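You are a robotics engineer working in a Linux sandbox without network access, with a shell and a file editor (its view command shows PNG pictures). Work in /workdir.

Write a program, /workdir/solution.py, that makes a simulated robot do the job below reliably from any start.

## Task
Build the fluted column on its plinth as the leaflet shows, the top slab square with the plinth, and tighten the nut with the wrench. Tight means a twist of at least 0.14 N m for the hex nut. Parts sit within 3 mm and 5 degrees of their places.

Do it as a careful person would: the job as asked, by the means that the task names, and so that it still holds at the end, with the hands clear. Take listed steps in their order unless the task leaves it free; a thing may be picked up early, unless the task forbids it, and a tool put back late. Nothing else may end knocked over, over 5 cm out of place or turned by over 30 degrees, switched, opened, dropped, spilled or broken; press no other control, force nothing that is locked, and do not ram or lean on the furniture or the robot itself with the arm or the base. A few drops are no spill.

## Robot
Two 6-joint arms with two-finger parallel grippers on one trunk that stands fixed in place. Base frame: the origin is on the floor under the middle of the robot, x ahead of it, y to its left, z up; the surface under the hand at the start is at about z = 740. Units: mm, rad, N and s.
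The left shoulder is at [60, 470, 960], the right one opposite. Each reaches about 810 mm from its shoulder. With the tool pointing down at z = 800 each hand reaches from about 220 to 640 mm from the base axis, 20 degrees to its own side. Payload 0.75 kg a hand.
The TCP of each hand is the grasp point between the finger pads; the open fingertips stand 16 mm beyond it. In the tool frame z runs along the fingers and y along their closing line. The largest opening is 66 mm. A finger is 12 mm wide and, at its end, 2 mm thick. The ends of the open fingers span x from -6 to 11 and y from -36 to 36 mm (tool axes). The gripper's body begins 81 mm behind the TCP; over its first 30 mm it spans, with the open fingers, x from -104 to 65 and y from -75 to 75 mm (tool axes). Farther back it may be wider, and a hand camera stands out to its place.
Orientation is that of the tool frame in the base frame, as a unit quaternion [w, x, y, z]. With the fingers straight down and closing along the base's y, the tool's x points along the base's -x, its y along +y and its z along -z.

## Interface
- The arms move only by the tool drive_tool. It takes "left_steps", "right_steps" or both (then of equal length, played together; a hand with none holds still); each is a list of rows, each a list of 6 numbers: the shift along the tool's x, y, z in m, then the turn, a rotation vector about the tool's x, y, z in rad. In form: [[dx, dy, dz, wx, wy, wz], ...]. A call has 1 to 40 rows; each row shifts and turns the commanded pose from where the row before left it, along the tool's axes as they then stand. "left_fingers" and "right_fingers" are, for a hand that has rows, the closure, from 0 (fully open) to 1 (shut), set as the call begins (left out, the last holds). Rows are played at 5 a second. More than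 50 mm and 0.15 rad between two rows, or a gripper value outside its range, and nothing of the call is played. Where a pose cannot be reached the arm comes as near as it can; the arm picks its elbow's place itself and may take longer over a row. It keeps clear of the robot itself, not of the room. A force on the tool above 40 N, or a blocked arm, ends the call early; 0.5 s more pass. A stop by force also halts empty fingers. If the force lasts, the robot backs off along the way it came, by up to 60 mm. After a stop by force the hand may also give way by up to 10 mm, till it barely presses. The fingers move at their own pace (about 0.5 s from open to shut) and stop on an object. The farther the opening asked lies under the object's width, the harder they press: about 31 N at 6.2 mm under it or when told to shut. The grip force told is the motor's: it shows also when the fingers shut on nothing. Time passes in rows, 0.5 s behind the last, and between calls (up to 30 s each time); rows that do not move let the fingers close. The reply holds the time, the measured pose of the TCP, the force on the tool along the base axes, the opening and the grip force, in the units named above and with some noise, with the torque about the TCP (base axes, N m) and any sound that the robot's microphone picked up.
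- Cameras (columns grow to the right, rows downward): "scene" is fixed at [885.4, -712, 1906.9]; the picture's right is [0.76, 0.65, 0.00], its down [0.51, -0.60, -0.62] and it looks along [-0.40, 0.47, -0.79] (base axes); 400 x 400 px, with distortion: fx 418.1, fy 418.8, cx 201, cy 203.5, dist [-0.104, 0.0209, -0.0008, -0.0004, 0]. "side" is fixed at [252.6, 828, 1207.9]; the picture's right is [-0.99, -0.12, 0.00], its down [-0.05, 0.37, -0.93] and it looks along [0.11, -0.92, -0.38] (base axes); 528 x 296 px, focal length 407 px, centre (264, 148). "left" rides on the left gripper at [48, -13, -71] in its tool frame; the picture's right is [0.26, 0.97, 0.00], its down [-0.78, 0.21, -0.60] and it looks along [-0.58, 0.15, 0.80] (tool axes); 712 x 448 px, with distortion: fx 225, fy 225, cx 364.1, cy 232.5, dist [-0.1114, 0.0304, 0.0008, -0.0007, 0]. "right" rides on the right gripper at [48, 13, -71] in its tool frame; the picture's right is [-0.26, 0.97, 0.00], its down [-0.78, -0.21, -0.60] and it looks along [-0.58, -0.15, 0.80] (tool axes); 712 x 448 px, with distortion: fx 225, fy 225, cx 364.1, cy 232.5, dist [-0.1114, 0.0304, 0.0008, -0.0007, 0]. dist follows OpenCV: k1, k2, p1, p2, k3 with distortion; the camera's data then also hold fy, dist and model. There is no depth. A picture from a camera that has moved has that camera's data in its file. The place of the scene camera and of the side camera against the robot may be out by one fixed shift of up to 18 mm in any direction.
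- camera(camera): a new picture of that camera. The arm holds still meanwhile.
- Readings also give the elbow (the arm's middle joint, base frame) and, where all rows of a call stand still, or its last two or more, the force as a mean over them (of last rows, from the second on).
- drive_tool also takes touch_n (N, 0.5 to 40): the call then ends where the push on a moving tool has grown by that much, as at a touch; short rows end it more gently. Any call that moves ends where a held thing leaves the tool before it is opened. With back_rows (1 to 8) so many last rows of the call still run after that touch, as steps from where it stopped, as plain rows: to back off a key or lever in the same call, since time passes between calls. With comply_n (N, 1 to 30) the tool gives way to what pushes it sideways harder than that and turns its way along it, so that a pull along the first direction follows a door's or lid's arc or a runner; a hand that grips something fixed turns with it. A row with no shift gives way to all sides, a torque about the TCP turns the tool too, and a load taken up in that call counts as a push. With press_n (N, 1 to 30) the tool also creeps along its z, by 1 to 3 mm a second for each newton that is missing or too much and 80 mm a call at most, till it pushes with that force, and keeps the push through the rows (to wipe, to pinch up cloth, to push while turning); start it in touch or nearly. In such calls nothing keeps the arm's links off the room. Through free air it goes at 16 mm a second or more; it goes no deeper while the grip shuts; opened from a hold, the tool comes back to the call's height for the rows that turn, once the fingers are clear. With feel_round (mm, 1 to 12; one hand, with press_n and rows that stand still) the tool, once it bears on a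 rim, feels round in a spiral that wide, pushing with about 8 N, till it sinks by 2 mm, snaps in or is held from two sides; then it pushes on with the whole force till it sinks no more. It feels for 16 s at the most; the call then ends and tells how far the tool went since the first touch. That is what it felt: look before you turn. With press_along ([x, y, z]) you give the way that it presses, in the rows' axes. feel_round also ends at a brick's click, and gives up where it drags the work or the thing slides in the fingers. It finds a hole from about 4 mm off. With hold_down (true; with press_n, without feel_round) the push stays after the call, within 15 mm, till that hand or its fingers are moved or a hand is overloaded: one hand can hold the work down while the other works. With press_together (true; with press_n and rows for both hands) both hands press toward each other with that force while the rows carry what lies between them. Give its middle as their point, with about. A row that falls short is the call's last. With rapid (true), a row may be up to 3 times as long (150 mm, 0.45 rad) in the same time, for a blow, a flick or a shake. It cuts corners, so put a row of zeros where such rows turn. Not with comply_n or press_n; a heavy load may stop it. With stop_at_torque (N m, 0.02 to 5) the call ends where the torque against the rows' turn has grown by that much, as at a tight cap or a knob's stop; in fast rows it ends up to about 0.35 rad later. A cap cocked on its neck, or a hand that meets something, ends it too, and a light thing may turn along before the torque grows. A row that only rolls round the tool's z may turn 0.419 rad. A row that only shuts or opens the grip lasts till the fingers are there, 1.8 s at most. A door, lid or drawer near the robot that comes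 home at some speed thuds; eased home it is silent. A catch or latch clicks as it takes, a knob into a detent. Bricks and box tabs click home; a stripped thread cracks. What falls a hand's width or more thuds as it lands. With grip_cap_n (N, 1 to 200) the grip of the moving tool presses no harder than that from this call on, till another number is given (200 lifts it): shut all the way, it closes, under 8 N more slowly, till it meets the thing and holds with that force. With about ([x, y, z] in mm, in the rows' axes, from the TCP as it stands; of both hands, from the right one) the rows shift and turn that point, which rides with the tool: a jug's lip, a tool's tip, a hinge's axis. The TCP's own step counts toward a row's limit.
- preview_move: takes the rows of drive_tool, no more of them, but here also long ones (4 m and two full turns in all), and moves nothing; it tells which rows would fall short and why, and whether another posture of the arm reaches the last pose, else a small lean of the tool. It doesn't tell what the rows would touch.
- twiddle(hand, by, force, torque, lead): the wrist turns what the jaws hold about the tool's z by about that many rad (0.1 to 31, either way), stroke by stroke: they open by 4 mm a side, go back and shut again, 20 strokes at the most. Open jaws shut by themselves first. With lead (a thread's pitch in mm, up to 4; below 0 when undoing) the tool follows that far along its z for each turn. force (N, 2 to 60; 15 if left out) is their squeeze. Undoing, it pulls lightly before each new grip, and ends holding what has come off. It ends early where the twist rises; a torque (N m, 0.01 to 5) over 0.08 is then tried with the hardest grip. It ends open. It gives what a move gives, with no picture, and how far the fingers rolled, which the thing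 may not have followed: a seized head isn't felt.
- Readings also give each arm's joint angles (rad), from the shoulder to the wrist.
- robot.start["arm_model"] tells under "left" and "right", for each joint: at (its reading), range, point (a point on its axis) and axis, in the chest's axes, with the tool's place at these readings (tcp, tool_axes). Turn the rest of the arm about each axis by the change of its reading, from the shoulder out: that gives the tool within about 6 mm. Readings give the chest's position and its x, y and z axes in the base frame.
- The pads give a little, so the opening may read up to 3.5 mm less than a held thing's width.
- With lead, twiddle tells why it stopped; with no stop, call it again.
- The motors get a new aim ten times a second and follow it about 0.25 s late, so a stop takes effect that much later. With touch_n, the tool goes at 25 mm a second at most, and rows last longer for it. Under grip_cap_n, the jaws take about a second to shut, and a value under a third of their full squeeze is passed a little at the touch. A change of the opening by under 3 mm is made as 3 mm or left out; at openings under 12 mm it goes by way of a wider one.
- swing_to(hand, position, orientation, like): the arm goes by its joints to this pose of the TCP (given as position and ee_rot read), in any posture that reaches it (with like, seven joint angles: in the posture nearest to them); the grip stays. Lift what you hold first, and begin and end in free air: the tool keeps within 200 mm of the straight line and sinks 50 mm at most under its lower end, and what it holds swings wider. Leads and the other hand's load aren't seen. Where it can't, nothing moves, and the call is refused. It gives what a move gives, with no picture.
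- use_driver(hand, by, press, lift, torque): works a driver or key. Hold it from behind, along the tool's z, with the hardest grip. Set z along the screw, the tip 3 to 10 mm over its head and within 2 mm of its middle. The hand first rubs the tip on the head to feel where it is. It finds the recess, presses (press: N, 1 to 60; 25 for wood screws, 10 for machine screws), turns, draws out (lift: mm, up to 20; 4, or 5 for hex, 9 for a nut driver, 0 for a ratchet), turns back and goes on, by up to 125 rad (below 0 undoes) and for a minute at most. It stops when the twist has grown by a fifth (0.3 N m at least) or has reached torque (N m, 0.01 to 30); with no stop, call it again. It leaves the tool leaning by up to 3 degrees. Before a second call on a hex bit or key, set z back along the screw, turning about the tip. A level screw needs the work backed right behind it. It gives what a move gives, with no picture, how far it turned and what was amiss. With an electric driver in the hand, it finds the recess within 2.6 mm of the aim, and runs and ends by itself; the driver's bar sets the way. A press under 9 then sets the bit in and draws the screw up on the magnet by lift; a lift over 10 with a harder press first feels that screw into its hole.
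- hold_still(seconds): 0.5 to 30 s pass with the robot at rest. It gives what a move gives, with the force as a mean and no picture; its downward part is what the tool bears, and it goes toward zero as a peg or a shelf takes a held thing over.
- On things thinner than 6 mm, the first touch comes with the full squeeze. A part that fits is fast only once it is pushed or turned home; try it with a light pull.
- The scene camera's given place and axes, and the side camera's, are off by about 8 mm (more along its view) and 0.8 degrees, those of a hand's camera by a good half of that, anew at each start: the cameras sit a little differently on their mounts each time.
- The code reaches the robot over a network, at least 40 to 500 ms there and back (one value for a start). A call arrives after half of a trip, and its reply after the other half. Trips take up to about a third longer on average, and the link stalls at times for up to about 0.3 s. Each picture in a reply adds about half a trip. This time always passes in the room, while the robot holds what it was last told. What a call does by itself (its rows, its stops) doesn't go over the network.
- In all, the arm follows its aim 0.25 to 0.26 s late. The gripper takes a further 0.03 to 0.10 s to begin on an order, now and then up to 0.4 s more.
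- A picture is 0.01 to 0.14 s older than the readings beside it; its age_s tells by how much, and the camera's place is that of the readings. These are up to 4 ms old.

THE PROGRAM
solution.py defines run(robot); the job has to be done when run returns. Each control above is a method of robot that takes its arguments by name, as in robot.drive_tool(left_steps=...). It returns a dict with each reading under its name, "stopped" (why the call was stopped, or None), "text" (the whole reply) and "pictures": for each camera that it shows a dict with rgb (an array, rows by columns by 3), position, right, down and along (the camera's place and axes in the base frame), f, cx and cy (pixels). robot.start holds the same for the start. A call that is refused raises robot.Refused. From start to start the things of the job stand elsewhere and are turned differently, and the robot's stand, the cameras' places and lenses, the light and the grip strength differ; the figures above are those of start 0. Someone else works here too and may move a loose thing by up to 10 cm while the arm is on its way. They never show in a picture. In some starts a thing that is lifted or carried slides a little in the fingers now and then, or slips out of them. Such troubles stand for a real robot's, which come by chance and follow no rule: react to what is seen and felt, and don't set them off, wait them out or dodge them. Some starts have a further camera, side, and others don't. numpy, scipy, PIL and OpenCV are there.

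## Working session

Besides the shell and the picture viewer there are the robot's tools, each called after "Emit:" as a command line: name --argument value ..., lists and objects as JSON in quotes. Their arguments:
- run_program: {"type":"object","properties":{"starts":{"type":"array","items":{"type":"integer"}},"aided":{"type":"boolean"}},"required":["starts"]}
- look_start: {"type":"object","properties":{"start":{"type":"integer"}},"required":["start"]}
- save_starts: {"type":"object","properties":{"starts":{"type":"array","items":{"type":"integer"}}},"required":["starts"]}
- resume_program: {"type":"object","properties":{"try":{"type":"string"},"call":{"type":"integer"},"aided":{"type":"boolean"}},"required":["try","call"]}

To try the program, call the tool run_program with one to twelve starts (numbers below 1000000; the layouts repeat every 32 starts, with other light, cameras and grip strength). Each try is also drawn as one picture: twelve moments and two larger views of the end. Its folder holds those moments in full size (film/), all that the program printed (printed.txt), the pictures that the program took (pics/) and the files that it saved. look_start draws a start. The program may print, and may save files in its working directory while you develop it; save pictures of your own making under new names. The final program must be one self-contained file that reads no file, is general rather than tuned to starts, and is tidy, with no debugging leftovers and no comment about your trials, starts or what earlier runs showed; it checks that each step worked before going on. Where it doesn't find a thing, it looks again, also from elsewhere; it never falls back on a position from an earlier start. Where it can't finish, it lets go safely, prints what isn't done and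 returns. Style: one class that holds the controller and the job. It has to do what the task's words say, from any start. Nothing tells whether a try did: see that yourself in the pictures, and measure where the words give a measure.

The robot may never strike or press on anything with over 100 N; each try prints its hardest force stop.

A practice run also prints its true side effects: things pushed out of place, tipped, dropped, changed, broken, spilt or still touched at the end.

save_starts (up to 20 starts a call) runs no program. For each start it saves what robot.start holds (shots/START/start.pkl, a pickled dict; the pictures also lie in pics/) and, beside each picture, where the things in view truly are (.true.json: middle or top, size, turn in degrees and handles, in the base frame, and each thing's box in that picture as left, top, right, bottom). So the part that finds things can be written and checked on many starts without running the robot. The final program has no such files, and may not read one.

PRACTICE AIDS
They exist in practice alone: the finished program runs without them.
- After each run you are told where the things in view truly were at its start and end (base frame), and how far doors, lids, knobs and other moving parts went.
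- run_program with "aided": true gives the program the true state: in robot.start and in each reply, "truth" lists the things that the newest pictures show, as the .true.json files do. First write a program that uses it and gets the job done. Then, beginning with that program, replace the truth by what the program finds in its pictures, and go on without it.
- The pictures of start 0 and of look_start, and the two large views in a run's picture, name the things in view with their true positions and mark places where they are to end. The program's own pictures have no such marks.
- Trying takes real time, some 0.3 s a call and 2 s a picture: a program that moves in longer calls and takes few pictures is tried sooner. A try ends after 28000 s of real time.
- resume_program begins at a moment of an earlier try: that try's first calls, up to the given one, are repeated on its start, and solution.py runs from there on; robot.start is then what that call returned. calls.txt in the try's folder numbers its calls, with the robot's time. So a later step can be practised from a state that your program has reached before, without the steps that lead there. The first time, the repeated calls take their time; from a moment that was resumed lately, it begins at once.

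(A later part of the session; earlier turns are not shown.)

```bash
cd /workdir && cat src/70_job.py
```

```text
    # ------------------------------------------------------------ the steps of the job

    def on_plinth(self, z):
        return self.plinth.pose @ shift(z=z)

    def off_axis(self, pose):
        return np.linalg.norm((pose[:3, 3] - self.plinth.pose[:3, 3])[:2])

    def seats(self, kind):
        """The empty places in the column for parts of this kind."""
        place = SEATS[kind.name][0]
        if kind is not STAVE:
            return alike(kind, self.plinth.pose @ place)
        slots = [self.plinth.pose @ rot_z(k * np.pi / 4) @ place for k in range(8)]
        return [slot for slot in slots if all(gap(part.fitted, slot)[0] > 8 for part in self.column())]

    def note_if_seated(self, part):
        """Counts a part as fitted if it was seen in a place of its kind; the nut may be anywhere down the thread."""
        for seat in self.seats(part.kind):
            if part.kind is NUT:
                seat = seat @ shift(z=np.clip(part.pose[2, 3] - seat[2, 3], STRAP_TOP - ROD_TOP + 4.7, 0))
            off = inv(seat) @ part.pose
            if (np.abs([*off[:3, 3], *np.degrees([np.arccos(min(off[2, 2], 1)), heading(off)])]) < SEATS[part.kind.name][1]).all():
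                part.fitted, part.pose = seat, seat @ rot_z(heading(off) * (part.kind is not STAVE))
                return

    def askew(self, kind):
        """The poses in which a top ring may hang on the tenons: caught on one of them, or with its low side down along the shaft."""
        if kind not in TOP_RINGS:
            return []
        room = (TENON_TOP - SEATS[kind.name][0][2, 3]) / (2 * kind.inner)
        hanging = [shift(0.5 - kind.inner, 0, -1.85 * kind.inner * np.sin(tilt)) @ rot_y(-tilt) @ shift(kind.inner) for tilt in (0.62 * room, room)]
        hanging += [shift(-out, 0, -down) @ rot_y(-deg(tilt)) for out, down, tilt in ((10, 14, 37), (17, 19, 50)) if kind is NECK_RING]
        return [self.on_plinth(TENON_TOP) @ rot_z(way) @ pose for way in deg(np.arange(0, 360, 30)) for pose in hanging]

    def seat(self, hand, seat):
        """Lets the load go over its place and looks whether it has come to rest there; if it seems not, also from the side."""
        part = self.held[hand]
        mesh, mishaps = part.kind.mesh, self.askew(part.kind)
        self.let_go(hand, seat, mishaps)
        self.note_if_seated(part)
        if part.fitted is None:
            views = self.look_round(apply(seat, (0, 0, part.kind.height)), 110 + mesh.radius, 2, (15, 45))
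            fit = best_fit(mesh, [seat, part.pose] + mishaps, [self.aligned(view) for view in views], AT_REST, self.blockers([part]))
            if fit.score < SEEN:
                raise Trouble(f"the {part.kind.name} did not stay where it was put")
            part.pose = fit.pose
            self.note_if_seated(part)

    def fit_base_ring(self):
        """Hooks the ring's far side behind the plinth's step, draws it snug and lets the near side down."""
        part = self.loose(BASE_RING)[0]
        heights = (32, 32, 7, 3) if self.off_axis(part.pose) < 25 else (205, 32, 110, 7, 3)
        carry = self.bring(part, [([seat @ shift(z=z) for z in heights], 0) for seat in self.seats(BASE_RING)])
        hand, seat = carry.hand, carry.way[-1] @ shift(z=-3)
        self.guide(hand, [seat @ shift(z=9)], [1.5, 1.5, 1.5, 1, 1, 5], tries=2)
        self.gauge(hand)
        drop = max(STEP_TOP - PLINTH_TOP + 0.3 - self.fingertip_level(hand), 1)
        above, hooked, snug, down = (seat @ shift(BASE_RING.inner + x, 0, z) @ rot_y(-deg(tilt)) @ shift(-BASE_RING.inner)
                                     for x, z, tilt in ((-1.2, 9.5, 3), (-1.2, 6.5, 3.3), (1.2, 5.5, 3), (1.0, drop, 1.2)))
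        self.guide(hand, [above], [0.7, 0.4, 1.0, 0.7, 0.7, 5], speed=2)
        self.guide(hand, [hooked, snug, down], [1.0, 0.7, 1.2, 1.2, 1.2, 5], speed=1.5, tries=3, touching=True)
        self.seat(hand, seat)

    def fingertip_level(self, hand):
        """The height of the fingertips' lower corner in the load's own axes."""
        return apply(inv(self.held[hand].in_hand), TIP + [[TIP_HALF, 0, 0], [-TIP_HALF, 0, 0]])[:, 2].min()

    def fit_stave(self):
        """Stands the next stave in a slot: of all pairings of staves with slots, a pair that is easy now."""
        for part in self.loose():
            if part.kind is not STAVE and self.setbacks < 2 and self.hemmed_in_later(part):
                self.bring(part, [])
        staves, slots = self.loose(STAVE), self.seats(STAVE)
        astray = [part for part in staves if self.off_axis(part.pose) < 65]
        if astray:
            staves, slots = astray[:1], [min(slots, key=lambda slot: gap(slot, astray[0].pose)[0])]
        ways = [[([slot @ shift(22, 0, 34)] * 2 + [slot @ shift(-0.8, 0, 22), slot @ shift(-0.7, 0, drop)], extra)
                 for drop, extra in ((3, 0), (10, 1))] for slot in slots]
        puts = [self.puts(staves[0], way, ignoring=staves) for way in ways]
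        ideal = np.array([carry_costs(self.takes(part, ignoring=staves), puts) for part in staves])
        puts = [self.puts(Part(STAVE, None), way) for way in ways]
        present = np.array([carry_costs(self.takes(part), puts) for part in staves])
        urgent = np.array([self.hemmed_in_later(part) for part in staves])[:, None]
        i, j = min(zip(*linear_sum_assignment(ideal + 0.3 * present)), key=lambda pair: (present - 0.5 * ideal - 12 * urgent)[pair])
        carry = self.bring(staves[i], ways[j])
        hand, way = carry.hand, carry.way
        self.guide(hand, [way[2] @ shift(6)], [2, 1.0, 1.5, 0.6, 0.8, 2], tries=3)
        for inward in 0, 0.7, 1.3, 0.3:
            self.guide(hand, [way[2] @ shift(-inward)], [0.7, 0.7, 1.4, 0.4, 0.5, 1.2], speed=3, tries=6, touching=True)
            self.guide(hand, [way[3] @ shift(-inward)], [1.5, 0.8, 1.8, 0.5, 0.6, 1.5], speed=3, tries=4, touching=True)
            self.gauge(hand)
            foot = (inv(slots[j]) @ self.load_pose(hand))[:3, 3]
            if foot[2] < 13.5 and np.hypot(*foot[:2]) < 12:
                return self.seat(hand, slots[j])
            raised = shift(z=max(20 - foot[2], 0)) @ self.load_pose(hand)
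            self.guide(hand, [raised, way[2] @ shift(2, 0, 3)], [2, 2, 2, 1, 1, 3], speed=3, tries=0)
            if self.watcher:
                self.gauge(hand)
            else:
                self.watch(hand, [way[3], way[2]], (25, 55))
        raise Trouble("the stave does not go into its slot")

    def fit_top_ring(self, kind):
        """Slips a ring over the tenons like a lid, the side away from the fingers first, and lets it slide home.

        If it is caught on a tenon, that side goes first the next time."""
        stages, rise = dipping(kind), shift(z=TENON_TOP - SEATS[kind.name][0][2, 3])
        way = [shift(z=20) @ stages[0], *stages, *dipping(kind, mirrored=True)[2:-2], shift(z=1.5)]
        carry = self.bring(self.loose(kind)[0], [([seat @ rise @ step for step in way], 0)
                                                 for seat in self.seats(kind)[::max(kind.turns // 8, 1)]])
        hand, top = carry.hand, carry.way[-1] @ shift(z=-1.5)
        home = shift(0.6 if kind is SLAB else 3, 0, -6.3) @ rot_y(-deg(3))
        self.watch(hand, carry.way[1:], (18, 45))
        for attempt in range(6):
            self.guide(hand, [top @ stages[1]], [1.2, 0.6, 1.2, 0.7, 1, 2], speed=2.5, tries=5, touching=True)
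            self.guide(hand, [top @ step for step in stages[2:] + [home]], [1.2, 1.5, 1.0, 1.5, 1.5, 2], speed=1.5, tries=2, touching=True)
            self.gauge(hand)
            rim = apply(inv(top) @ self.load_pose(hand), at_height(circle(kind.inner), 0))
            if rim[:, 2].max() < -2.0:
                return self.seat(hand, top @ inv(rise))
            self.guide(hand, [top @ shift(z=6) @ stages[-1], top @ stages[0]], [3, 3, 3, 2, 2, 3], speed=3, tries=0)
            self.gauge(hand)
            stages = dipping(kind, mirrored=rim[rim[:, 2].argmax(), 1] < 0)
        raise Trouble(f"the {kind.name} does not go over the tenons")

    def thread_on(self, hand, top, depth):
        """Lowers the load's hole over the rod's tip by so much, feeling round if it lands on the tip; top is its pose there."""
        feeling = [shift(x, y, -2.0) for x, y in [(0, 0), *circle(1.6, 10), (1.6, 0), (0, 0)]]
        for attempt in range(4):
            self.guide(hand, [top @ shift(z=2.5)], [0.4, 0.4, 0.9, 0.8, 0.8, 2], speed=4)
            for steps in [], feeling:
                self.guide(hand, [top @ step for step in steps + [shift(z=-depth)]], [1, 1, 1, 1, 1, 2], speed=1.5, tries=0, touching=True)
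                self.gauge(hand)
                if (inv(top) @ self.load_pose(hand))[2, 3] < -depth / 2:
                    return
            self.guide(hand, [top @ shift(z=6)], [2, 2, 2, 2, 2, 3], speed=3, tries=0)
            self.gauge(hand)
        raise Trouble(f"the {self.held[hand].kind.name} does not go onto the rod")

    def fit_strap(self):
        part = self.loose(STRAP)[0]
        heights = (26, 26, 8, 1) if self.off_axis(part.pose) < 8 else (32, 23, 8, 1)
        carry = self.bring(part, [([seat @ shift(z=z) for z in heights], 0) for seat in self.seats(STRAP)])
        seat = carry.way[-1] @ shift(z=-1)
        self.watch(carry.hand, [carry.way[1], seat, seat @ shift(z=ROD_TOP - SLAB_TOP)], (12, 40))
        self.thread_on(carry.hand, seat @ shift(z=ROD_TOP - SLAB_TOP), 5.5)
        self.guide(carry.hand, [seat @ shift(z=1.5)], [1.5, 1.5, 1.2, 1.5, 1.5, 0.8], speed=2.5, tries=4, touching=True)
        self.seat(carry.hand, seat)

    def start_nut(self):
        """Sets the nut on the rod's thread and gives it its first turn."""
        part, tops = self.loose(NUT)[0], [self.on_plinth(ROD_TOP) @ rot_z(yaw) for yaw in deg(np.arange(0, 360, 15))]
        ways = [([top @ shift(z=20), top @ shift(z=7)] + [top @ shift(z=-4) @ rot_z(-a) for a in deg(np.arange(0, sweep + 1, 30))], extra)
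                for top in tops for sweep, extra in ((120, 0), (60, 1.5))]
        carry = self.bring(part, ways)
        hand, sweep = carry.hand, deg(30) * (len(carry.way) - 3)
        self.watch(hand, carry.way[1:], (12, 40))
        self.thread_on(hand, carry.way[2] @ shift(z=4), 4.7)
        seat = carry.way[2] @ shift(z=-0.7)
        with suppress(Trouble):
            self.swivel(hand, self.local @ seat, inv(part.in_hand), 0, -sweep, PITCH * sweep / (2 * np.pi))
        self.seat(hand, seat @ rot_z(-sweep))

    def nut_on_rod(self):
        return next(part for part in self.column() if part.kind is NUT)

    def spot_nut(self, nut, view):
        """Finds the nut's height and turn on the rod; returns how far (rad) it is turned from where it was thought."""
        self.local = self.sight(view)
        view.move(inv(self.local))
        fit = best_fit(NUT.mesh, [nut.pose @ rot_z(a) for a in deg([0, 20, -20])], [view], [0.7, 0.7, 1.5, 0.03, 0.03, 0.2],
                       self.blockers([nut]))
        if fit.score < 0.3:
            raise Trouble("the nut is not to be seen on the rod")
        off = wrap(heading(inv(nut.pose) @ fit.pose), np.pi / 3)
        nut.pose = self.on_plinth(fit.pose[2, 3] - self.plinth.pose[2, 3]) @ rot_z(heading(inv(self.plinth.pose) @ nut.pose) + off)
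        nut.fitted = nut.pose
        return off

    def plan_strokes(self, nut):
        """The hand and grasp, the nut's pose at the start of a stroke, and the widest sweep that is easy."""
        solids, best = self.standing([nut], sunk=4), None
        for sweep, hand, pose in itertools.product(deg([180, 120, 60]), SIDE, alike(NUT, nut.pose)):
            station = Station(hand, NUT, [pose @ rot_z(-a) for a in np.linspace(sweep + 0.05, -0.15, 9)], solids, 8, self.whim(NUT))
            for k in np.argsort(station.bound):
                rest = NUT.grasps[k].cost + 10 / sweep
                if station.bound[k] + rest < (best.cost if best else np.inf) and np.isfinite(station.cost(k)):
                    best = Record(cost=station.bound[k] + rest, hand=hand, grasp=NUT.grasps[k], start=pose, sweep=sweep)
        if not best:
            raise Trouble("no hand can turn the nut")
        return best

    def spin(self, hand, axis, hold, start, stop):
        """Grips the nut lightly, turns it from one angle toward the other and lets go.

        Returns the angle reached, and whether the fingers were on the nut to the end."""
        T = axis @ rot_z(start) @ hold
        self.slide(hand, T, speed=3, rest=1, learn=False)
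        self.settle(hand, T, shift(*TIP), [1.5, 1.2, 1.1, 2, 2, 3], tries=2, learn=False)
        try:
            self.fingers(hand, 0, rest=2, grip_cap_n=LIGHT_GRIP)
            self.swivel(hand, axis, hold, start, stop, PITCH * (start - stop) / (2 * np.pi))
        except Trouble:
            stop = (start + stop) / 2 + heading(rot_z(-(start + stop) / 2) @ inv(axis) @ self.tool(hand) @ inv(hold))
        gripped = self.width(hand) > 10.5
        with suppress(Trouble):
            self.fingers(hand, NUT_CLEAR, grip_cap_n=200)
        if self.width(hand) < NUT_CLEAR - 6:
            self.fingers(hand, NUT_CLEAR, rest=3, grip_cap_n=200)
        return stop, gripped

    def run_nut_down(self):
        """Spins the nut down to the strap.  The last strokes are odd twelfths of a turn, so its flats show if it stays behind."""
        nut = self.nut_on_rod()
        plan, twelfth = self.plan_strokes(nut), deg(30)
        hand, tool = plan.hand, shift(*5.5 * plan.grasp.tool[:2, 2]) @ plan.grasp.tool
        nut.pose = plan.start
        self.park(OTHER[hand])
        self.fingers(hand, NUT_CLEAR)
        self.travel(hand, inverse(hand, nut.pose @ shift(z=16) @ tool))
        self.slide(hand, nut.pose @ shift(z=4) @ tool, rest=2)
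        self.spot_nut(nut, self.picture(hand))
        heights, stalls = [nut.pose[2, 3] - self.on_plinth(STRAP_TOP)[2, 3]], 0
        while stalls < 2:
            left = heights[-1]
            if len(heights) > 100 or (len(heights) > 20 and left > 1.5 and heights[-20] - left < 0.8):
                raise Trouble("the nut does not run down")
            level = shift(z=self.on_plinth(STRAP_TOP + left)[2, 3] - plan.start[2, 3]) @ plan.start
            start, stop = wrap(heading(inv(level) @ nut.pose) + twelfth / 2, 2 * twelfth) - twelfth / 2, -plan.sweep
            if left < 0.5 + plan.sweep / 4 or (len(heights) > 10 and heights[-10] - left < 0.3):
                stop = start - twelfth * (3 if start - stop > 2.8 * twelfth and not stalls else 1)
            stop, gripped = self.spin(hand, self.local @ level, shift(z=-np.clip(left - 1.2, -0.4, 2)) @ tool, start, stop)
            sunk, anew = PITCH * (start - stop) / (2 * np.pi), wrap(stop + twelfth / 2, 2 * twelfth) - twelfth / 2
            with suppress(Trouble):
                self.swivel(hand, self.local @ level @ shift(z=2.5 - sunk), tool, stop, anew, -1.0, deg(7.8), rest=2)
            self.trail[hand] = [shift(z=25) @ self.tool(hand)]
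            nut.pose = level @ shift(z=-sunk) @ rot_z(anew)
            behind = self.spot_nut(nut, self.picture(hand))
            heights.append(0.7 * (left - sunk) + 0.3 * (nut.pose[2, 3] - self.on_plinth(STRAP_TOP)[2, 3]))
            stalls = stalls + (1 if gripped else 0.5) if abs(behind) > deg(11) and left < 1.5 else 0
        self.withdraw(hand)
        self.snug, self.turned, self.twist = True, 0.0, 0.0

    def twist_felt(self, hand):
        """The clockwise twist (N m) on the load, from the last joint's torque and from how far that joint trails."""
        axis, trailing = self.tool(hand)[:3, 2], SIDE[hand] * (self.read_joints(hand) - self.command[hand])[5]
        return ((ROLL_STIFFNESS * trailing - axis @ self.reply[hand + "_wrist_torque"]) / 2 - ROLL_FRICTION) / abs(axis[2])

    def jaw_angle(self, hand, axis):
        return heading(inv(axis) @ self.load_pose(hand))

    def on_flats(self, hand, axis, within=2.5):
        """Looks whether the spanner's jaw is round the nut, to within about so many mm."""
        self.gauge(hand)
        along, across, above = (rot_z(-self.jaw_angle(hand, axis)) @ inv(axis) @ self.load_pose(hand))[:3, 3]
        return along > -within - 1 and abs(across) < within and above < 1.5 + within / 2

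    def set_spanner(self, hand, jaw, misses):
        """Slides the jaw onto the nut's flats; False if it does not get there.

        The soft waist trails behind a push that is not in line with the arm, so the jaw starts a little to that side."""
        side = np.sign(np.cross(jaw[:3, 3] - SHOULDER[hand], jaw[:3, 0])[2])
        aside = 0.5 + side * (0.8, 2.2, -1.0)[misses % 3]
        self.guide(hand, [jaw @ shift(-18, aside)], [1.5, 1.0, 1.2, 1, 0.7, 1], speed=2.5, tries=3)
        self.gauge(hand)
        self.guide(hand, [jaw @ shift(-15.5, aside)], [1.5, 0.5, 0.7, 1, 0.7, 0.8], speed=2.5, tries=6)
        self.guide(hand, [jaw @ shift(-10, aside), jaw @ shift(0.5, 0.3)], [1.2, 1.2, 1.2, 1, 1, 1], speed=2, tries=1, touching=True)
        return self.on_flats(hand, jaw)

    def pull_spanner(self, hand, axis, stop):
        """Turns the spanner toward this angle bit by bit, until the nut is tight or the jaw is no longer round it."""
        nut, angle = self.nut_on_rod(), self.jaw_angle(hand, axis)
        for bit in range(14):
            step = min(np.clip(TIGHT_TURN + deg(4) - self.turned, deg(9), deg(18)), angle - stop)
            if self.tight or step < deg(6):
                return
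            with suppress(Trouble):
                self.swivel(hand, self.local @ axis, shift(0.5) @ inv(self.held[hand].in_hand), angle, angle - step, step=deg(2.2), rest=2)
            twist, seated = self.twist_felt(hand), self.on_flats(hand, axis, 4.0)
            before, angle = angle, self.jaw_angle(hand, axis)
            nut.pose = nut.fitted = axis @ rot_z(angle + PLAY - FLATS) @ shift(z=-JAW_RISE)
            self.turned += before - angle - PLAY * (bit == 0)
            if not seated:
                return
            self.twist = (self.twist + twist) / 2
            self.tight = self.twist > (TIGHT if self.turned > TIGHT_TURN else 3 * TIGHT)
            if before - angle < deg(2):
                return

    def recount(self, nut):
        """Lets the watching hand look whether the nut stands as the spanner should have left it."""
        reckoned = nut.pose
        with suppress(Trouble):
            behind = self.spot_nut(nut, self.picture(self.watcher))
            if abs(behind) > deg(12):
                reckoned, self.turned = reckoned @ rot_z(behind), max(self.turned - behind % deg(60), 0)
        nut.pose = nut.fitted = reckoned

    def strokes(self, nut):
        """Ways for the spanner onto the nut and round it.  It goes on most readily nearly in line with the arm, which gives sideways."""
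        for hand, k, lost, sweep in itertools.product(SIDE, range(6), deg([0, 15, 30, 45]), deg([105, 75])):
            jaw = self.on_plinth(STRAP_TOP + JAW_RISE) @ rot_z(heading(inv(self.plinth.pose) @ nut.pose) + FLATS + k * np.pi / 3)
            askew = np.arccos(np.clip(jaw[:2, 0] @ unit((jaw[:3, 3] - SHOULDER[hand])[:2]), -1, 1))
            first = jaw @ rot_z(lost)
            yield ([first @ shift(z=20) @ BESIDE, first @ BESIDE]
                   + [first @ rot_z(-angle) @ shift(x) for angle in np.linspace(0, sweep, 4) for x in (-20, 0)],
                   ((askew - deg(15)) / deg(28)) ** 2 + (deg(105) - sweep + lost) / deg(45), hand)

    def tighten(self):
        """Sets the spanner on the nut's flats and turns it, stroke by stroke, until the nut is tight."""
        nut, part = self.nut_on_rod(), self.loose(SPANNER)[0]
        carry = self.bring(part, list(self.strokes(nut)))
        hand, first = carry.hand, carry.way[3]
        last, angle, misses = heading(inv(first) @ carry.way[-1]), 0.0, 0
        self.watch(hand, carry.way[1:], (28, 55))
        for stroke in range(10):
            start = 0.05 - (heading(inv(nut.pose) @ first) - FLATS + 0.05) % deg(60)
            if abs(start - angle) > 0.02:
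                self.swivel(hand, self.local @ first, BESIDE @ inv(part.in_hand), angle, start, rest=2)
            try:
                if self.set_spanner(hand, first @ rot_z(start), misses):
                    self.pull_spanner(hand, first, last)
                else:
                    misses += 1
            finally:
                angle = self.jaw_angle(hand, first) + deg(4)
                jaw, tool = self.local @ first @ rot_z(angle), inv(part.in_hand)
                self.withdraw(hand, jaw @ tool, jaw @ shift(-20) @ tool, jaw @ BESIDE @ tool, speed=3, rest=2)
            if self.watcher:
                self.recount(nut)
            if self.tight:
                self.withdraw(hand, shift(z=20) @ self.tool(hand))
                return self.unload(hand)
            if misses > 3:
                raise Trouble("the spanner does not go onto the nut")
            self.gauge(hand)
        raise Trouble("the nut does not come tight")
```

```bash
cd /workdir && cat src/60_carry.py
```

```text
    # ------------------------------------------------------------ planning a carry

    def loose(self, kind=None):
        return [part for part in self.parts if (kind is None or part.kind is kind) and part.fitted is None]

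    def column(self):
        return [part for part in self.parts if part.fitted is not None]

    def whim(self, kind, attempt=0):
        """Random extra costs for a kind's grasps, so that what went wrong is tried in another way."""
        most = min(self.setbacks + attempt, 3)
        return self.rng.uniform(0, most, len(kind.grasps)) + self.rng.uniform(0, most)

    def round_about(self, part, ignoring=()):
        """The solids that fingers at a part have to miss.  They may brush what it lies on, but not a ledge beside it."""
        floor, body = apply(part.pose, part.kind.mesh.points)[:, 2].min(), apply(part.pose, part.kind.balls[:, :3])
        ledges = [s for s in self.standing(self.parts) if 2.5 < top_of(s) - floor < 8 and is_level(part.pose) and distance_to(s, body).min() > 0]
        return self.standing([part, *ignoring], sunk=4) + ledges

    def takes(self, part, ignoring=(), besides=()):
        """Stations for taking a part from where it lies; a ring that hangs on the tenons has to rise farther."""
        lift, lowest = LIFT, apply(part.pose, part.kind.mesh.points)[:, 2].min()
        if part.kind in TOP_RINGS and self.off_axis(part.pose) < HANGING and lowest > self.on_plinth(COLLAR_TOP / 2)[2, 3]:
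            lift = self.on_plinth(ROD_TOP + 6)[2, 3] - lowest
        solids = self.round_about(part, ignoring) + moved(part.kind.solids, part.pose) + list(besides)
        unsure = [8 * (hold.flat not in (None, abs(part.pose[2, 2]) < 0.07)) for hold in part.kind.grasps]
        return [Station(hand, part.kind, [shift(z=lift) @ pose, pose], solids, TAKE_PLAY, self.whim(part.kind) + unsure)
                for hand in SIDE for pose in alike(part.kind, part.pose)]

    def column_to_come(self, kind):
        """The solids of the column as it may stand by the time that a part of this kind is due."""
        return moved([SHAFT] + [CAPITAL] * (kind is not STAVE), self.plinth.pose)

    def hemmed_in_later(self, part):
        """Whether a part will be much harder to reach once the column stands."""
        own = np.array([hold.cost for hold in part.kind.grasps])
        now, later = (min(*[(costs + own).min() for costs in cheapest(self.takes(part, self.loose(), besides), len(own)).values()], 20)
                      for besides in ([], self.column_to_come(part.kind)))
        return later > max(now + 3.5, 8) and self.off_axis(part.pose) > 65

    def puts(self, part, ways, ignoring=()):
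        """Stations for bringing a part along one of these ways, each a list of its poses, an extra cost, and perhaps a hand."""
        solids, balls = self.standing([part, *ignoring], sunk=4), part.kind.balls
        loose = [s for other in self.loose() if other not in (part, *ignoring) for s in moved(other.kind.solids, other.pose)]
        return [Station(hand, part.kind, way, solids, PUT_PLAY, extra) for way, extra, *only in ways for hand in only or SIDE
                if clearances(apply(way[1], balls[:, :3]), balls[:, 3], loose, 9).min() > 4]

    def free_spots(self, part, stance, away):
        """Poses of a part in this stance on bare places, at least that far from the plinth, each with a cost for being cramped or near the edge."""
        mesh, spots, solids = part.kind.mesh, at_height(SPOTS, self.table), self.standing([part])[1:]
        stance = shift(*-apply(stance, mesh.middle)[:2]) @ stance
        radius = np.linalg.norm(apply(stance, mesh.points)[:, :2], axis=1).max()
        room = np.minimum(clearances(spots + 6 * UP, radius, solids, 90), 0.6 * clearances(spots + 120 * UP, radius, solids, 150))
        margin, height = self.survey.margin(spots), apply(stance, mesh.points)[:, 2].max()
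        keep = (room > 22) & (np.linalg.norm(spots - self.plinth.pose[:3, 3], axis=1) > away) & (margin > radius + 20)
        return [(shift(*spot) @ rot_z(yaw) @ stance, cost) for spot, cost in zip(spots[keep], 60 / room[keep] + height / margin[keep])
                for yaw in deg(np.arange(0, 360 / part.kind.turns, 30))]

    def stops(self, part, stance, away, ignoring):
        """For each free spot its cost, and the stations for setting a part down there and for taking it up again."""
        kind = part.kind
        solids = self.standing([part, *ignoring], sunk=4) + self.column_to_come(kind)
        return [(cramped, [Station(hand, kind, [shift(z=LIFT) @ pose] * 2 + [pose], solids + moved(kind.solids, rest), TAKE_PLAY)
                           for hand in SIDE for pose in alike(kind, rest)])
                for rest, cramped in self.free_spots(part, stance, away)]

    def staged(self, part, takes, puts=None, away=140, ignoring=(), stance=np.eye(4)):
        """The cheapest carry to a bare place, from which another grasp leads on to one of the puts."""
        own = np.array([hold.cost for hold in part.kind.grasps])
        ends = [cheapest(stations, len(own)) for stations in (takes, puts) if stations is not None]
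        if not all(np.isfinite(list(end.values())).any() for end in ends):
            return None
        options = [(sum(min((stop.bound + end[stop.hand] + own).min() for stop in stops) for end in ends) + cramped, cramped, stops)
                   for cramped, stops in self.stops(part, stance, away, ignoring)]
        best = None
        for bound, cramped, stops in sorted(options, key=lambda option: option[0])[:60]:
            if bound + 0.7 >= (best.cost if best else np.inf):
                break
            legs = [best_carry(takes, stops, 60)] + ([best_carry(stops, puts, 60)] if puts else [])
            if all(legs) and sum(leg.cost for leg in legs) + cramped < (best.cost if best else np.inf):
                best = legs[0]
                best.cost, best.staged = sum(leg.cost for leg in legs) + cramped, True
        return best

    def relaid(self, part, takes, ignoring):
        """The carry that lays a lying stave down again in such a way that it can be stood up from there."""
        upright = [stop for cramped, stops in self.stops(part, np.eye(4), 140, ignoring)[::7] for stop in stops]
        return self.staged(part, takes, upright, 140, ignoring, levelled(STAVE.mesh, part.pose, 0))

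    def route(self, part, ways, ignoring=(), regrip=1.5):
        """The next carry that gets a part onto one of these ways, or nearer to that; None if there is none.

        Without ways, the part is to go to a bare place."""
        takes = self.takes(part, ignoring)
        puts = self.puts(part, ways, ignoring) if ways else None
        direct = best_carry(takes, puts or [])
        if puts == [] or (direct and direct.cost < AWKWARD + regrip):
            return direct
        staged = self.staged(part, takes, puts, 140 if ways else 240, ignoring)
        if not direct and part.kind is STAVE and part.pose[2, 2] < 0.7 and (not staged or staged.cost > 3 * AWKWARD + regrip):
            return self.relaid(part, takes, ignoring) or staged
        return staged if staged and (not direct or staged.cost + regrip < direct.cost) else direct

    def burdens(self, part):
        """The loose parts that lie on this one."""
        raised = [s for z in range(6, 25, 4) for s in moved(part.kind.solids, shift(z=z) @ part.pose)]
        return [other for other in self.loose()
                if other is not part and clearances(apply(other.pose, other.kind.balls[:, :3]), 0.0, raised, 3).min() < 2.5
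                and apply(other.pose, other.kind.mesh.middle)[2] > apply(part.pose, part.kind.mesh.middle)[2] - 3]

    def in_the_way(self, part, ways):
        """The loose parts that have to go before this one can be carried; none if that would not help."""
        ends = np.array([part.pose[:3, 3]] + [way[-1][:3, 3] for way, *_ in ways[:1]])
        near = sorted((other for other in self.loose() if other is not part),
                      key=lambda other: np.linalg.norm(ends - other.pose[:3, 3] - other.kind.height / 2 * UP, axis=1).min() - other.kind.height)[:5]
        groups = itertools.chain(*(itertools.combinations(near, count) for count in (1, 2)), [near])
        if self.route(part, ways, near, regrip=np.inf):
            return next((group for group in groups if self.route(part, ways, group, regrip=np.inf)), near)
        return []

    # ------------------------------------------------------------ carrying

    def sight(self, view):
        """How far the column so far seems moved in this picture, by what is left of the arm's errors.

        Once the slab is on, the rod's tip has the last word, since the slab has play round the tenons."""
        column = [(part.kind.mesh, part.pose) for part in self.column()]
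        others = [(part.kind.mesh, view.tools[hand] @ part.in_hand) for hand, part in self.held.items() if part]
        others += [(part.kind.mesh, part.pose) for part in self.loose() if part.in_hand is None]
        pivot = self.on_plinth(np.clip(view.eye[2] - TABLE - 100, 0, ROD_TOP))
        fit = fit_pose(joined(column, pivot), pivot, [view], [1.5, 1.5, 1.0, 0.002, 0.002, 0.003], (7, 4, 2.5), others)
        if fit.score < 0.3 or fit.count < 40:
            return np.eye(4)
        change = fit.pose @ inv(pivot)
        if any(part.kind is SLAB for part in self.column()):
            others += [(part.kind.mesh, change @ part.pose) for part in self.column() if part.kind in (SLAB, STRAP, NUT)]
            tip = fit_pose(ROD_TIP, change @ self.plinth.pose, [view], [0.8, 0.8, 0.1, 0, 0, 0], (4, 2.5), others, spacing=1.2)
            if tip.score > 0.45 and tip.count > 15:
                return tip.pose @ inv(self.plinth.pose)
        return change

    def aligned(self, view, seeming=np.eye(4)):
        """The view, moved so that the column appears in its place, or displaced by so much."""
        view.move(seeming @ inv(self.sight(view)))
        return view

    def check(self, part, views, slack, depth):
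        """Fits a part's pose to close pictures, which have to show it within about so many mm across and in height, if it is in sight."""
        mesh = part.kind.mesh
        across = np.linalg.norm(((mesh.points - mesh.middle) @ part.pose[:2, :3].T), axis=1).max()
        tilt = 0.001 if is_level(part.pose) and part.kind is not SPANNER else 1.5 / mesh.radius
        fit, whole = (fit_on_level(mesh, part.pose, views, slack, depth, tilt, 0.02 + 0.6 * slack / across, reaches, blockers)
                      for reaches, blockers in (((10, 5, 3), self.blockers([part])), ((3,), [])))
        if fit.score > SEEN:
            part.pose = fit.pose @ (rot_z(heading(inv(fit.pose) @ part.pose)) if part.kind.turns == ROUND else np.eye(4))
        elif fit.count > 0.4 * whole.count:
            raise Trouble(f"the {part.kind.name} is not where it was expected")
        return fit

    def take(self, part, carry):
        """Picks the part up after two close looks at it; with a lift below zero, the fingers only press on it."""
        hand, hold = carry.hand, carry.grasp
        self.park(OTHER[hand])
        self.fingers(hand, hold.width + 2 * carry.play)
        part.pose = carry.start
        self.travel(hand, inverse(hand, part.pose @ hold.tool @ shift(z=-BACK_OFF)))
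        views = [self.picture(hand)]
        self.check(part, views, 2.0, 0.7)
        self.slide(hand, part.pose @ hold.tool @ shift(z=-18), rest=2)
        views.append(self.picture(hand))
        self.check(part, views, 1.2, 1.5)
        T = part.pose @ hold.tool
        self.slide(hand, T, speed=4, rest=1)
        self.settle(hand, T, shift(*TIP), [1.2, 0.9, 0.9, 1.5, 2, 1.5], tries=4, learn=False)
        if carry.lift > 0:
            self.fingers(hand, 0, rest=2)
            if not (0.88 * hold.width - 3.3 if carry.lift > 10 else 4) < self.width(hand) < hold.width + 4:
                raise Trouble(f"the {part.kind.name} is not between the fingers")
        part.in_hand = inv(self.tool(hand)) @ part.pose
        part.in_hand[1, 3] -= apply(part.in_hand @ hold.tool, TIP)[1]
        part.fitted, self.held[hand] = None, part
        if part.kind is SPANNER and self.spanner_home is None:
            self.spanner_home = part.pose
        self.withdraw(hand, shift(z=carry.lift) @ self.tool(hand))

    def gauge(self, hand, within=0.8):
        """Finds how the load sits in the fingers and how the hand stands to the column.

        The other hand looks too if it is watching, or if the load has slid and the own camera leaves doubt."""
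        part, views = self.held[hand], [self.picture(hand)]
        mesh, expected, others = part.kind.mesh, part.in_hand, self.blockers()
        pivot = inv(expected) @ shift(*TIP)
        give = np.array([1, 1, 1, 0.12, 1, 0.4]) if part.kind is SPANNER else np.ones(6)
        loosely, firmly = (spread_about(pivot, give * spread) for spread in ([1.5, 0.7, 2.0, 0.06, 0.06, 0.06], [0.6, 0.5, 0.6, 0.025, 0.004, 0.025]))
        firm = fit_pose(mesh, expected, views, firmly, (8, 4, 3), others, carrier=hand)
        slips = [twist_pose(step * sign) for step in np.diag(give * [0, 0, 5, 0.15, 0.15, 0.15])[2:] for sign in (-1, 1)]
        slips += [rot_y(angle * sign) for angle in np.arange(0.3, 1.0, 0.15) for sign in (-1, 1) if firm.score < SEEN]
        slid = [expected @ pivot @ slip @ inv(pivot) for slip in slips]
        fit = best_fit(mesh, [expected] + slid, views, loosely, others, hand)
        fit = firm if firm.score > 0.45 and firm.support > 0.93 * fit.support else fit
        part.in_hand = fit.pose
        self.local = self.sight(views[0])
        for attempt in range(1 if self.watcher else 2):
            if not self.watcher and (fit is firm or (fit.score > 0.45 and fit.doubt[:2].max() < within)):
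                break
            if self.watcher or self.face(OTHER[hand], apply(self.tool(hand) @ fit.pose, mesh.middle * 0.5), 130 + mesh.radius / 2,
                                         unlike=[view.eye for view in views]):
                views.append(self.aligned(self.picture(OTHER[hand]), self.local))
                fit = best_fit(mesh, [fit.pose, expected] + slid, views, loosely, others, hand)
                part.in_hand = fit.pose
        if fit.score < 0.3:
            part.in_hand = expected
            raise Trouble(f"the {part.kind.name} is not to be seen in the hand")
        if part.kind.turns == ROUND:
            part.in_hand = part.in_hand @ rot_z(heading(inv(part.in_hand) @ expected))
        if self.watcher:
            pose = views[0].tools[hand] @ part.in_hand
            seen = fit_pose(mesh, pose, views[1:], [0.7, 0.7, 0.7, 0.003, 0.003, 0.003], (4, 2.5), others)
            if seen.score > 0.45 and seen.count > 20:
                self.local = pose @ inv(seen.pose) @ self.local
        return fit

    def watch(self, hand, poses, elevation):
        """Posts the other hand where it sees the load from another side, clear of it at these poses, and gauges the load."""
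        part = self.held[hand]
        tools = [pose @ inv(part.in_hand) for pose in poses]
        Q = inverse(hand, np.array(tools + [tools[-1] @ shift(z=-BACK_OFF)]))
        keep_off = [s for q in Q[~np.isnan(Q).any(1)] for s in arm_solids(hand, q, self.width(hand) + 8)]
        keep_off += [s for pose in poses for s in moved(part.kind.solids, pose)]
        point = poses[-1][:3, 3] + (part.kind.height + 6 if part.kind in TOP_RINGS else 4) * UP
        if self.face(OTHER[hand], point, 105 + part.kind.mesh.radius / 3, elevation=elevation, keep_off=keep_off,
                     unlike=[(tools[-1] @ MOUNT[hand])[:3, 3]]):
            self.watcher = OTHER[hand]
        self.gauge(hand)

    def guide(self, hand, poses, allowed, speed=5.0, tries=10, touching=False):
        """Brings the load straight through these poses; returns what is still amiss at the last, in its own axes."""
        part = self.held[hand]
        way = [self.local @ pose @ inv(part.in_hand) for pose in poses]
        self.slide(hand, *way, speed=speed, rest=1, learn=not touching)
        return self.settle(hand, way[-1], part.in_hand, allowed, tries, learn=not touching)

    def load_pose(self, hand):
        return inv(self.local) @ self.tool(hand) @ self.held[hand].in_hand

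    def convey(self, hand, way):
        """Takes the load to the second pose of its way and finds how it sits in the hand."""
        tool = inv(self.held[hand].in_hand)
        self.travel(hand, inverse(hand, way[0] @ tool))
        if gap(*way[:2])[0] > 1:
            self.slide(hand, way[1] @ tool, speed=14, rest=2)
        self.gauge(hand)

    def let_go(self, hand, resting, mishaps=()):
        """Opens the fingers a little, backs them off the load, and finds where it has come to rest: as meant, or near a mishap."""
        part, released = self.held[hand], self.load_pose(hand)
        part.pose, part.in_hand, self.held[hand] = resting, None, None
        self.trail[hand] = [self.tool(hand) @ shift(z=-BACK_OFF)]
        if np.isnan(inverse(hand, self.trail[hand][0])).any():
            self.trail[hand] = [forward(hand, self.joints(hand) - [0, 0.07, 0, 0, 0, 0])]
        self.fingers(hand, self.width(hand) + 2 * PUT_PLAY + 2, rest=3)
        self.withdraw(hand, rest=2)
        views = [self.aligned(self.picture(eye)) for eye in (hand, self.watcher) if eye]
        starts = [between(resting, released, share) for share in np.linspace(0, 1, int(gap(resting, released)[0] / 6) + 2)]
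        fit = best_fit(part.kind.mesh, starts + list(mishaps), views, AT_REST, self.blockers([part]))
        if fit.score < SEEN:
            raise Trouble(f"the {part.kind.name} did not stay where it was put")
        part.pose = fit.pose

    def lower(self, hand, resting):
        self.local = np.eye(4)
        self.guide(hand, [shift(z=6) @ resting], [3, 3, 1.5, 0.5, 0.5, 3], tries=5)
        self.guide(hand, [resting], [3, 3, 1.2, 0.8, 0.8, 3], speed=2, tries=0, touching=True)
        self.let_go(hand, resting)

    def set_down(self, hand, way):
        self.convey(hand, way)
        self.lower(hand, way[-1])

    def unload(self, hand):
        """Sets the load down in the grasp that it has: the spanner where it was first found, else on a bare place if there is one."""
        part = self.held[hand]
        as_held = Record(grasps=[Record(tool=inv(part.in_hand), width=self.width(hand))])
        places = self.free_spots(part, np.eye(4), 140) + self.free_spots(part, levelled(part.kind.mesh, part.pose, 0), 140)
        solids = self.standing(sunk=4)
        stations = [Station(hand, as_held, [shift(z=LIFT) @ pose] * 2 + [pose], solids, PUT_PLAY, extra)
                    for pose, extra in places + [(self.spanner_home, -20) if part.kind is SPANNER else (part.pose, 20)]]
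        for station in sorted(stations, key=lambda station: station.bound[0])[:80]:
            if np.isfinite(station.bound[0]) and np.isfinite(station.cost(0)):
                self.travel(hand, inverse(hand, station.way[0] @ inv(part.in_hand)))
                with suppress(Trouble):
                    self.gauge(hand)
                return self.lower(hand, station.way[-1])
        raise Trouble(f"there is no place to set the {part.kind.name} down")

    def set_aside(self, group):
        """Carries one of these parts to a bare place; False if none of them can be carried."""
        for part in group:
            carry = None if self.burdens(part) else self.route(part, [])
            if carry:
                self.take(part, carry)
                self.set_down(carry.hand, carry.way)
                return True
        return False

    def drags(self, part, pose):
        """Straight ways, as shifts, that take a part from this pose to where there is more room, each with a cost."""
        balls, mesh, drags = part.kind.balls, part.kind.mesh, []
        lowest = apply(pose, mesh.points)[:, 2].min()
        around = [s for s in self.standing([part]) if top_of(s) > lowest + 3.5]
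        for step, length in itertools.product(circle(1, 16), (25, 50, 90)):
            way = [shift(*step * length * share) for share in np.linspace(0, 1, 6)]
            room = np.array([clearances(apply(T @ pose, balls[:, :3]), balls[:, 3], around, 60).min() for T in way])
            middle = apply(way[-1] @ pose, mesh.middle)
            if room.min() > min(room[0], 5) - 0.5 and room[-1] > 12 and self.survey.margin(middle) > mesh.radius:
                far = min(np.linalg.norm((middle - shoulder)[:2]) for shoulder in SHOULDER.values())
                drags.append((way, 60 / room[-1] + 300 / max(clearances(middle + 120 * UP, 0.0, around, 110), 1) + length / 50
                              + max(far - 550, 0) / 15 + max(-room[0] - 2, 0)))
        return drags

    def tug_clear(self, part, attempt):
        """Drags a part that is hemmed in, by whatever of it the fingers can reach, to where there is more room."""
        solids, options = self.round_about(part), []
        for pose, holds, hand in itertools.product(alike(part.kind, part.pose), getattr(part.kind, "tugs", []), SIDE):
            takes = [Station(hand, holds, [shift(z=holds.lift) @ pose, pose], solids, 3.0, self.whim(holds, attempt))]
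            if np.isfinite(cheapest(takes, len(holds.grasps))[hand]).any():
                puts = [Station(hand, holds, [T @ pose for T in way], solids, 3.0, cost) for way, cost in self.drags(part, pose @ holds.swing)]
                options += [(carry, holds.swing) for carry in [best_carry(takes, puts)] if carry]
        if not options:
            raise Trouble(f"there is no way to carry the {part.kind.name}")
        carry, swing = min(options, key=lambda option: option[0].cost)
        self.take(part, carry)
        hand, start = carry.hand, part.pose
        holding = shift(z=carry.lift) @ start @ inv(part.in_hand)
        self.slide(hand, holding, shift(*(carry.way[-1] - carry.start)[:3, 3]) @ holding, speed=5, rest=2, learn=False)
        self.local = np.eye(4)
        gone, tip = (self.load_pose(hand) - start)[:2, 3], shift(*apply(self.tool(hand), TIP))
        resting = shift(*gone) @ start @ swing
        self.let_go(hand, resting, [tip @ rot_z(turn) @ inv(tip) @ resting for turn in deg([-50, -37, -25, -12, 12, 25, 37, 50])]
                    + [shift(*-gone * share) @ resting for share in np.linspace(0, 1, 12)])

    def lay_flat(self, nut):
        """Pinches a nut that leans or stands on edge across its tilt, and lays it flat on a bare place; False if no hand can."""
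        middle, axis = apply(nut.pose, NUT.mesh.middle), nut.pose[:3, 2]
        level, tilt = inv(nut.pose) @ shift(*middle) @ rot_z(np.arctan2(axis[1], axis[0])), np.arccos(axis[2])
        depth = middle[2] - apply(nut.pose, NUT.mesh.points)[:, 2].min()
        holds = Record(grasps=[hold for x in (0, -2.5, 2.5)
                               for hold in grasps((x, 0, 2.5), (0, 1, 0), 14.0, 50, abs(x), lowest=1.5, on=level @ shift(z=-depth))])
        takes = [Station(hand, holds, [shift(z=LIFT) @ nut.pose, nut.pose], self.round_about(nut), 5.0, self.whim(holds)) for hand in SIDE]
        spots = sorted(((cramped + np.linalg.norm(spot[:3, 3] - middle) / 100, shift(*spot[:3, 3] + 12 * UP))
                        for spot, cramped in self.free_spots(nut, np.eye(4), 170)[::2]), key=lambda spot: spot[0])[:16]
        rightings = [(rot_y(face - tilt + np.sign(tilt - face) * left), 5 * left) for face in (0, np.pi) for left in deg([0, 15, 30])]
        solids = self.standing([nut])
        puts = [Station(hand, holds, [shift(z=z) @ spot @ rot_z(yaw) @ righting @ inv(level) for z in (LIFT, 0)], solids, TAKE_PLAY, cost + more)
                for (cost, spot), (righting, more), yaw, hand in itertools.product(spots, rightings, deg(np.arange(0, 360, 45)), SIDE)]
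        carry = best_carry(takes, puts, patience=4000)
        if not carry:
            return False
        self.take(nut, carry)
        hand, (above, release) = carry.hand, carry.way
        self.travel(hand, inverse(hand, above @ inv(nut.in_hand)))
        self.slide(hand, release @ inv(nut.in_hand), speed=4, rest=2)
        self.local = np.eye(4)
        with suppress(Trouble):
            self.let_go(hand, levelled(NUT.mesh, release, self.table))
        return True

    def bring(self, part, ways):
        """Fetches a part onto one of these ways, or else to a bare place; clears the way or changes the grasp where need be."""
        regrip = 1.5
        for attempt in range(7):
            if part.kind is NUT:
                self.inspect_nut(part)
                if part.pose[2, 2] < 0.94 and self.off_axis(part.pose) > 65 and self.lay_flat(part):
                    continue
            burdens = self.burdens(part)
            carry = None if burdens else self.route(part, ways, regrip=regrip)
            if not carry:
                if not self.set_aside(burdens or self.in_the_way(part, ways)):
                    self.tug_clear(burdens[0] if burdens else part, attempt)
                continue
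            self.take(part, carry)
            if not carry.staged:
                self.convey(carry.hand, carry.way)
                return carry
            self.set_down(carry.hand, carry.way)
            if not ways:
                return carry
            regrip += 5
        raise Trouble(f"the {part.kind.name} could not be fetched")
```

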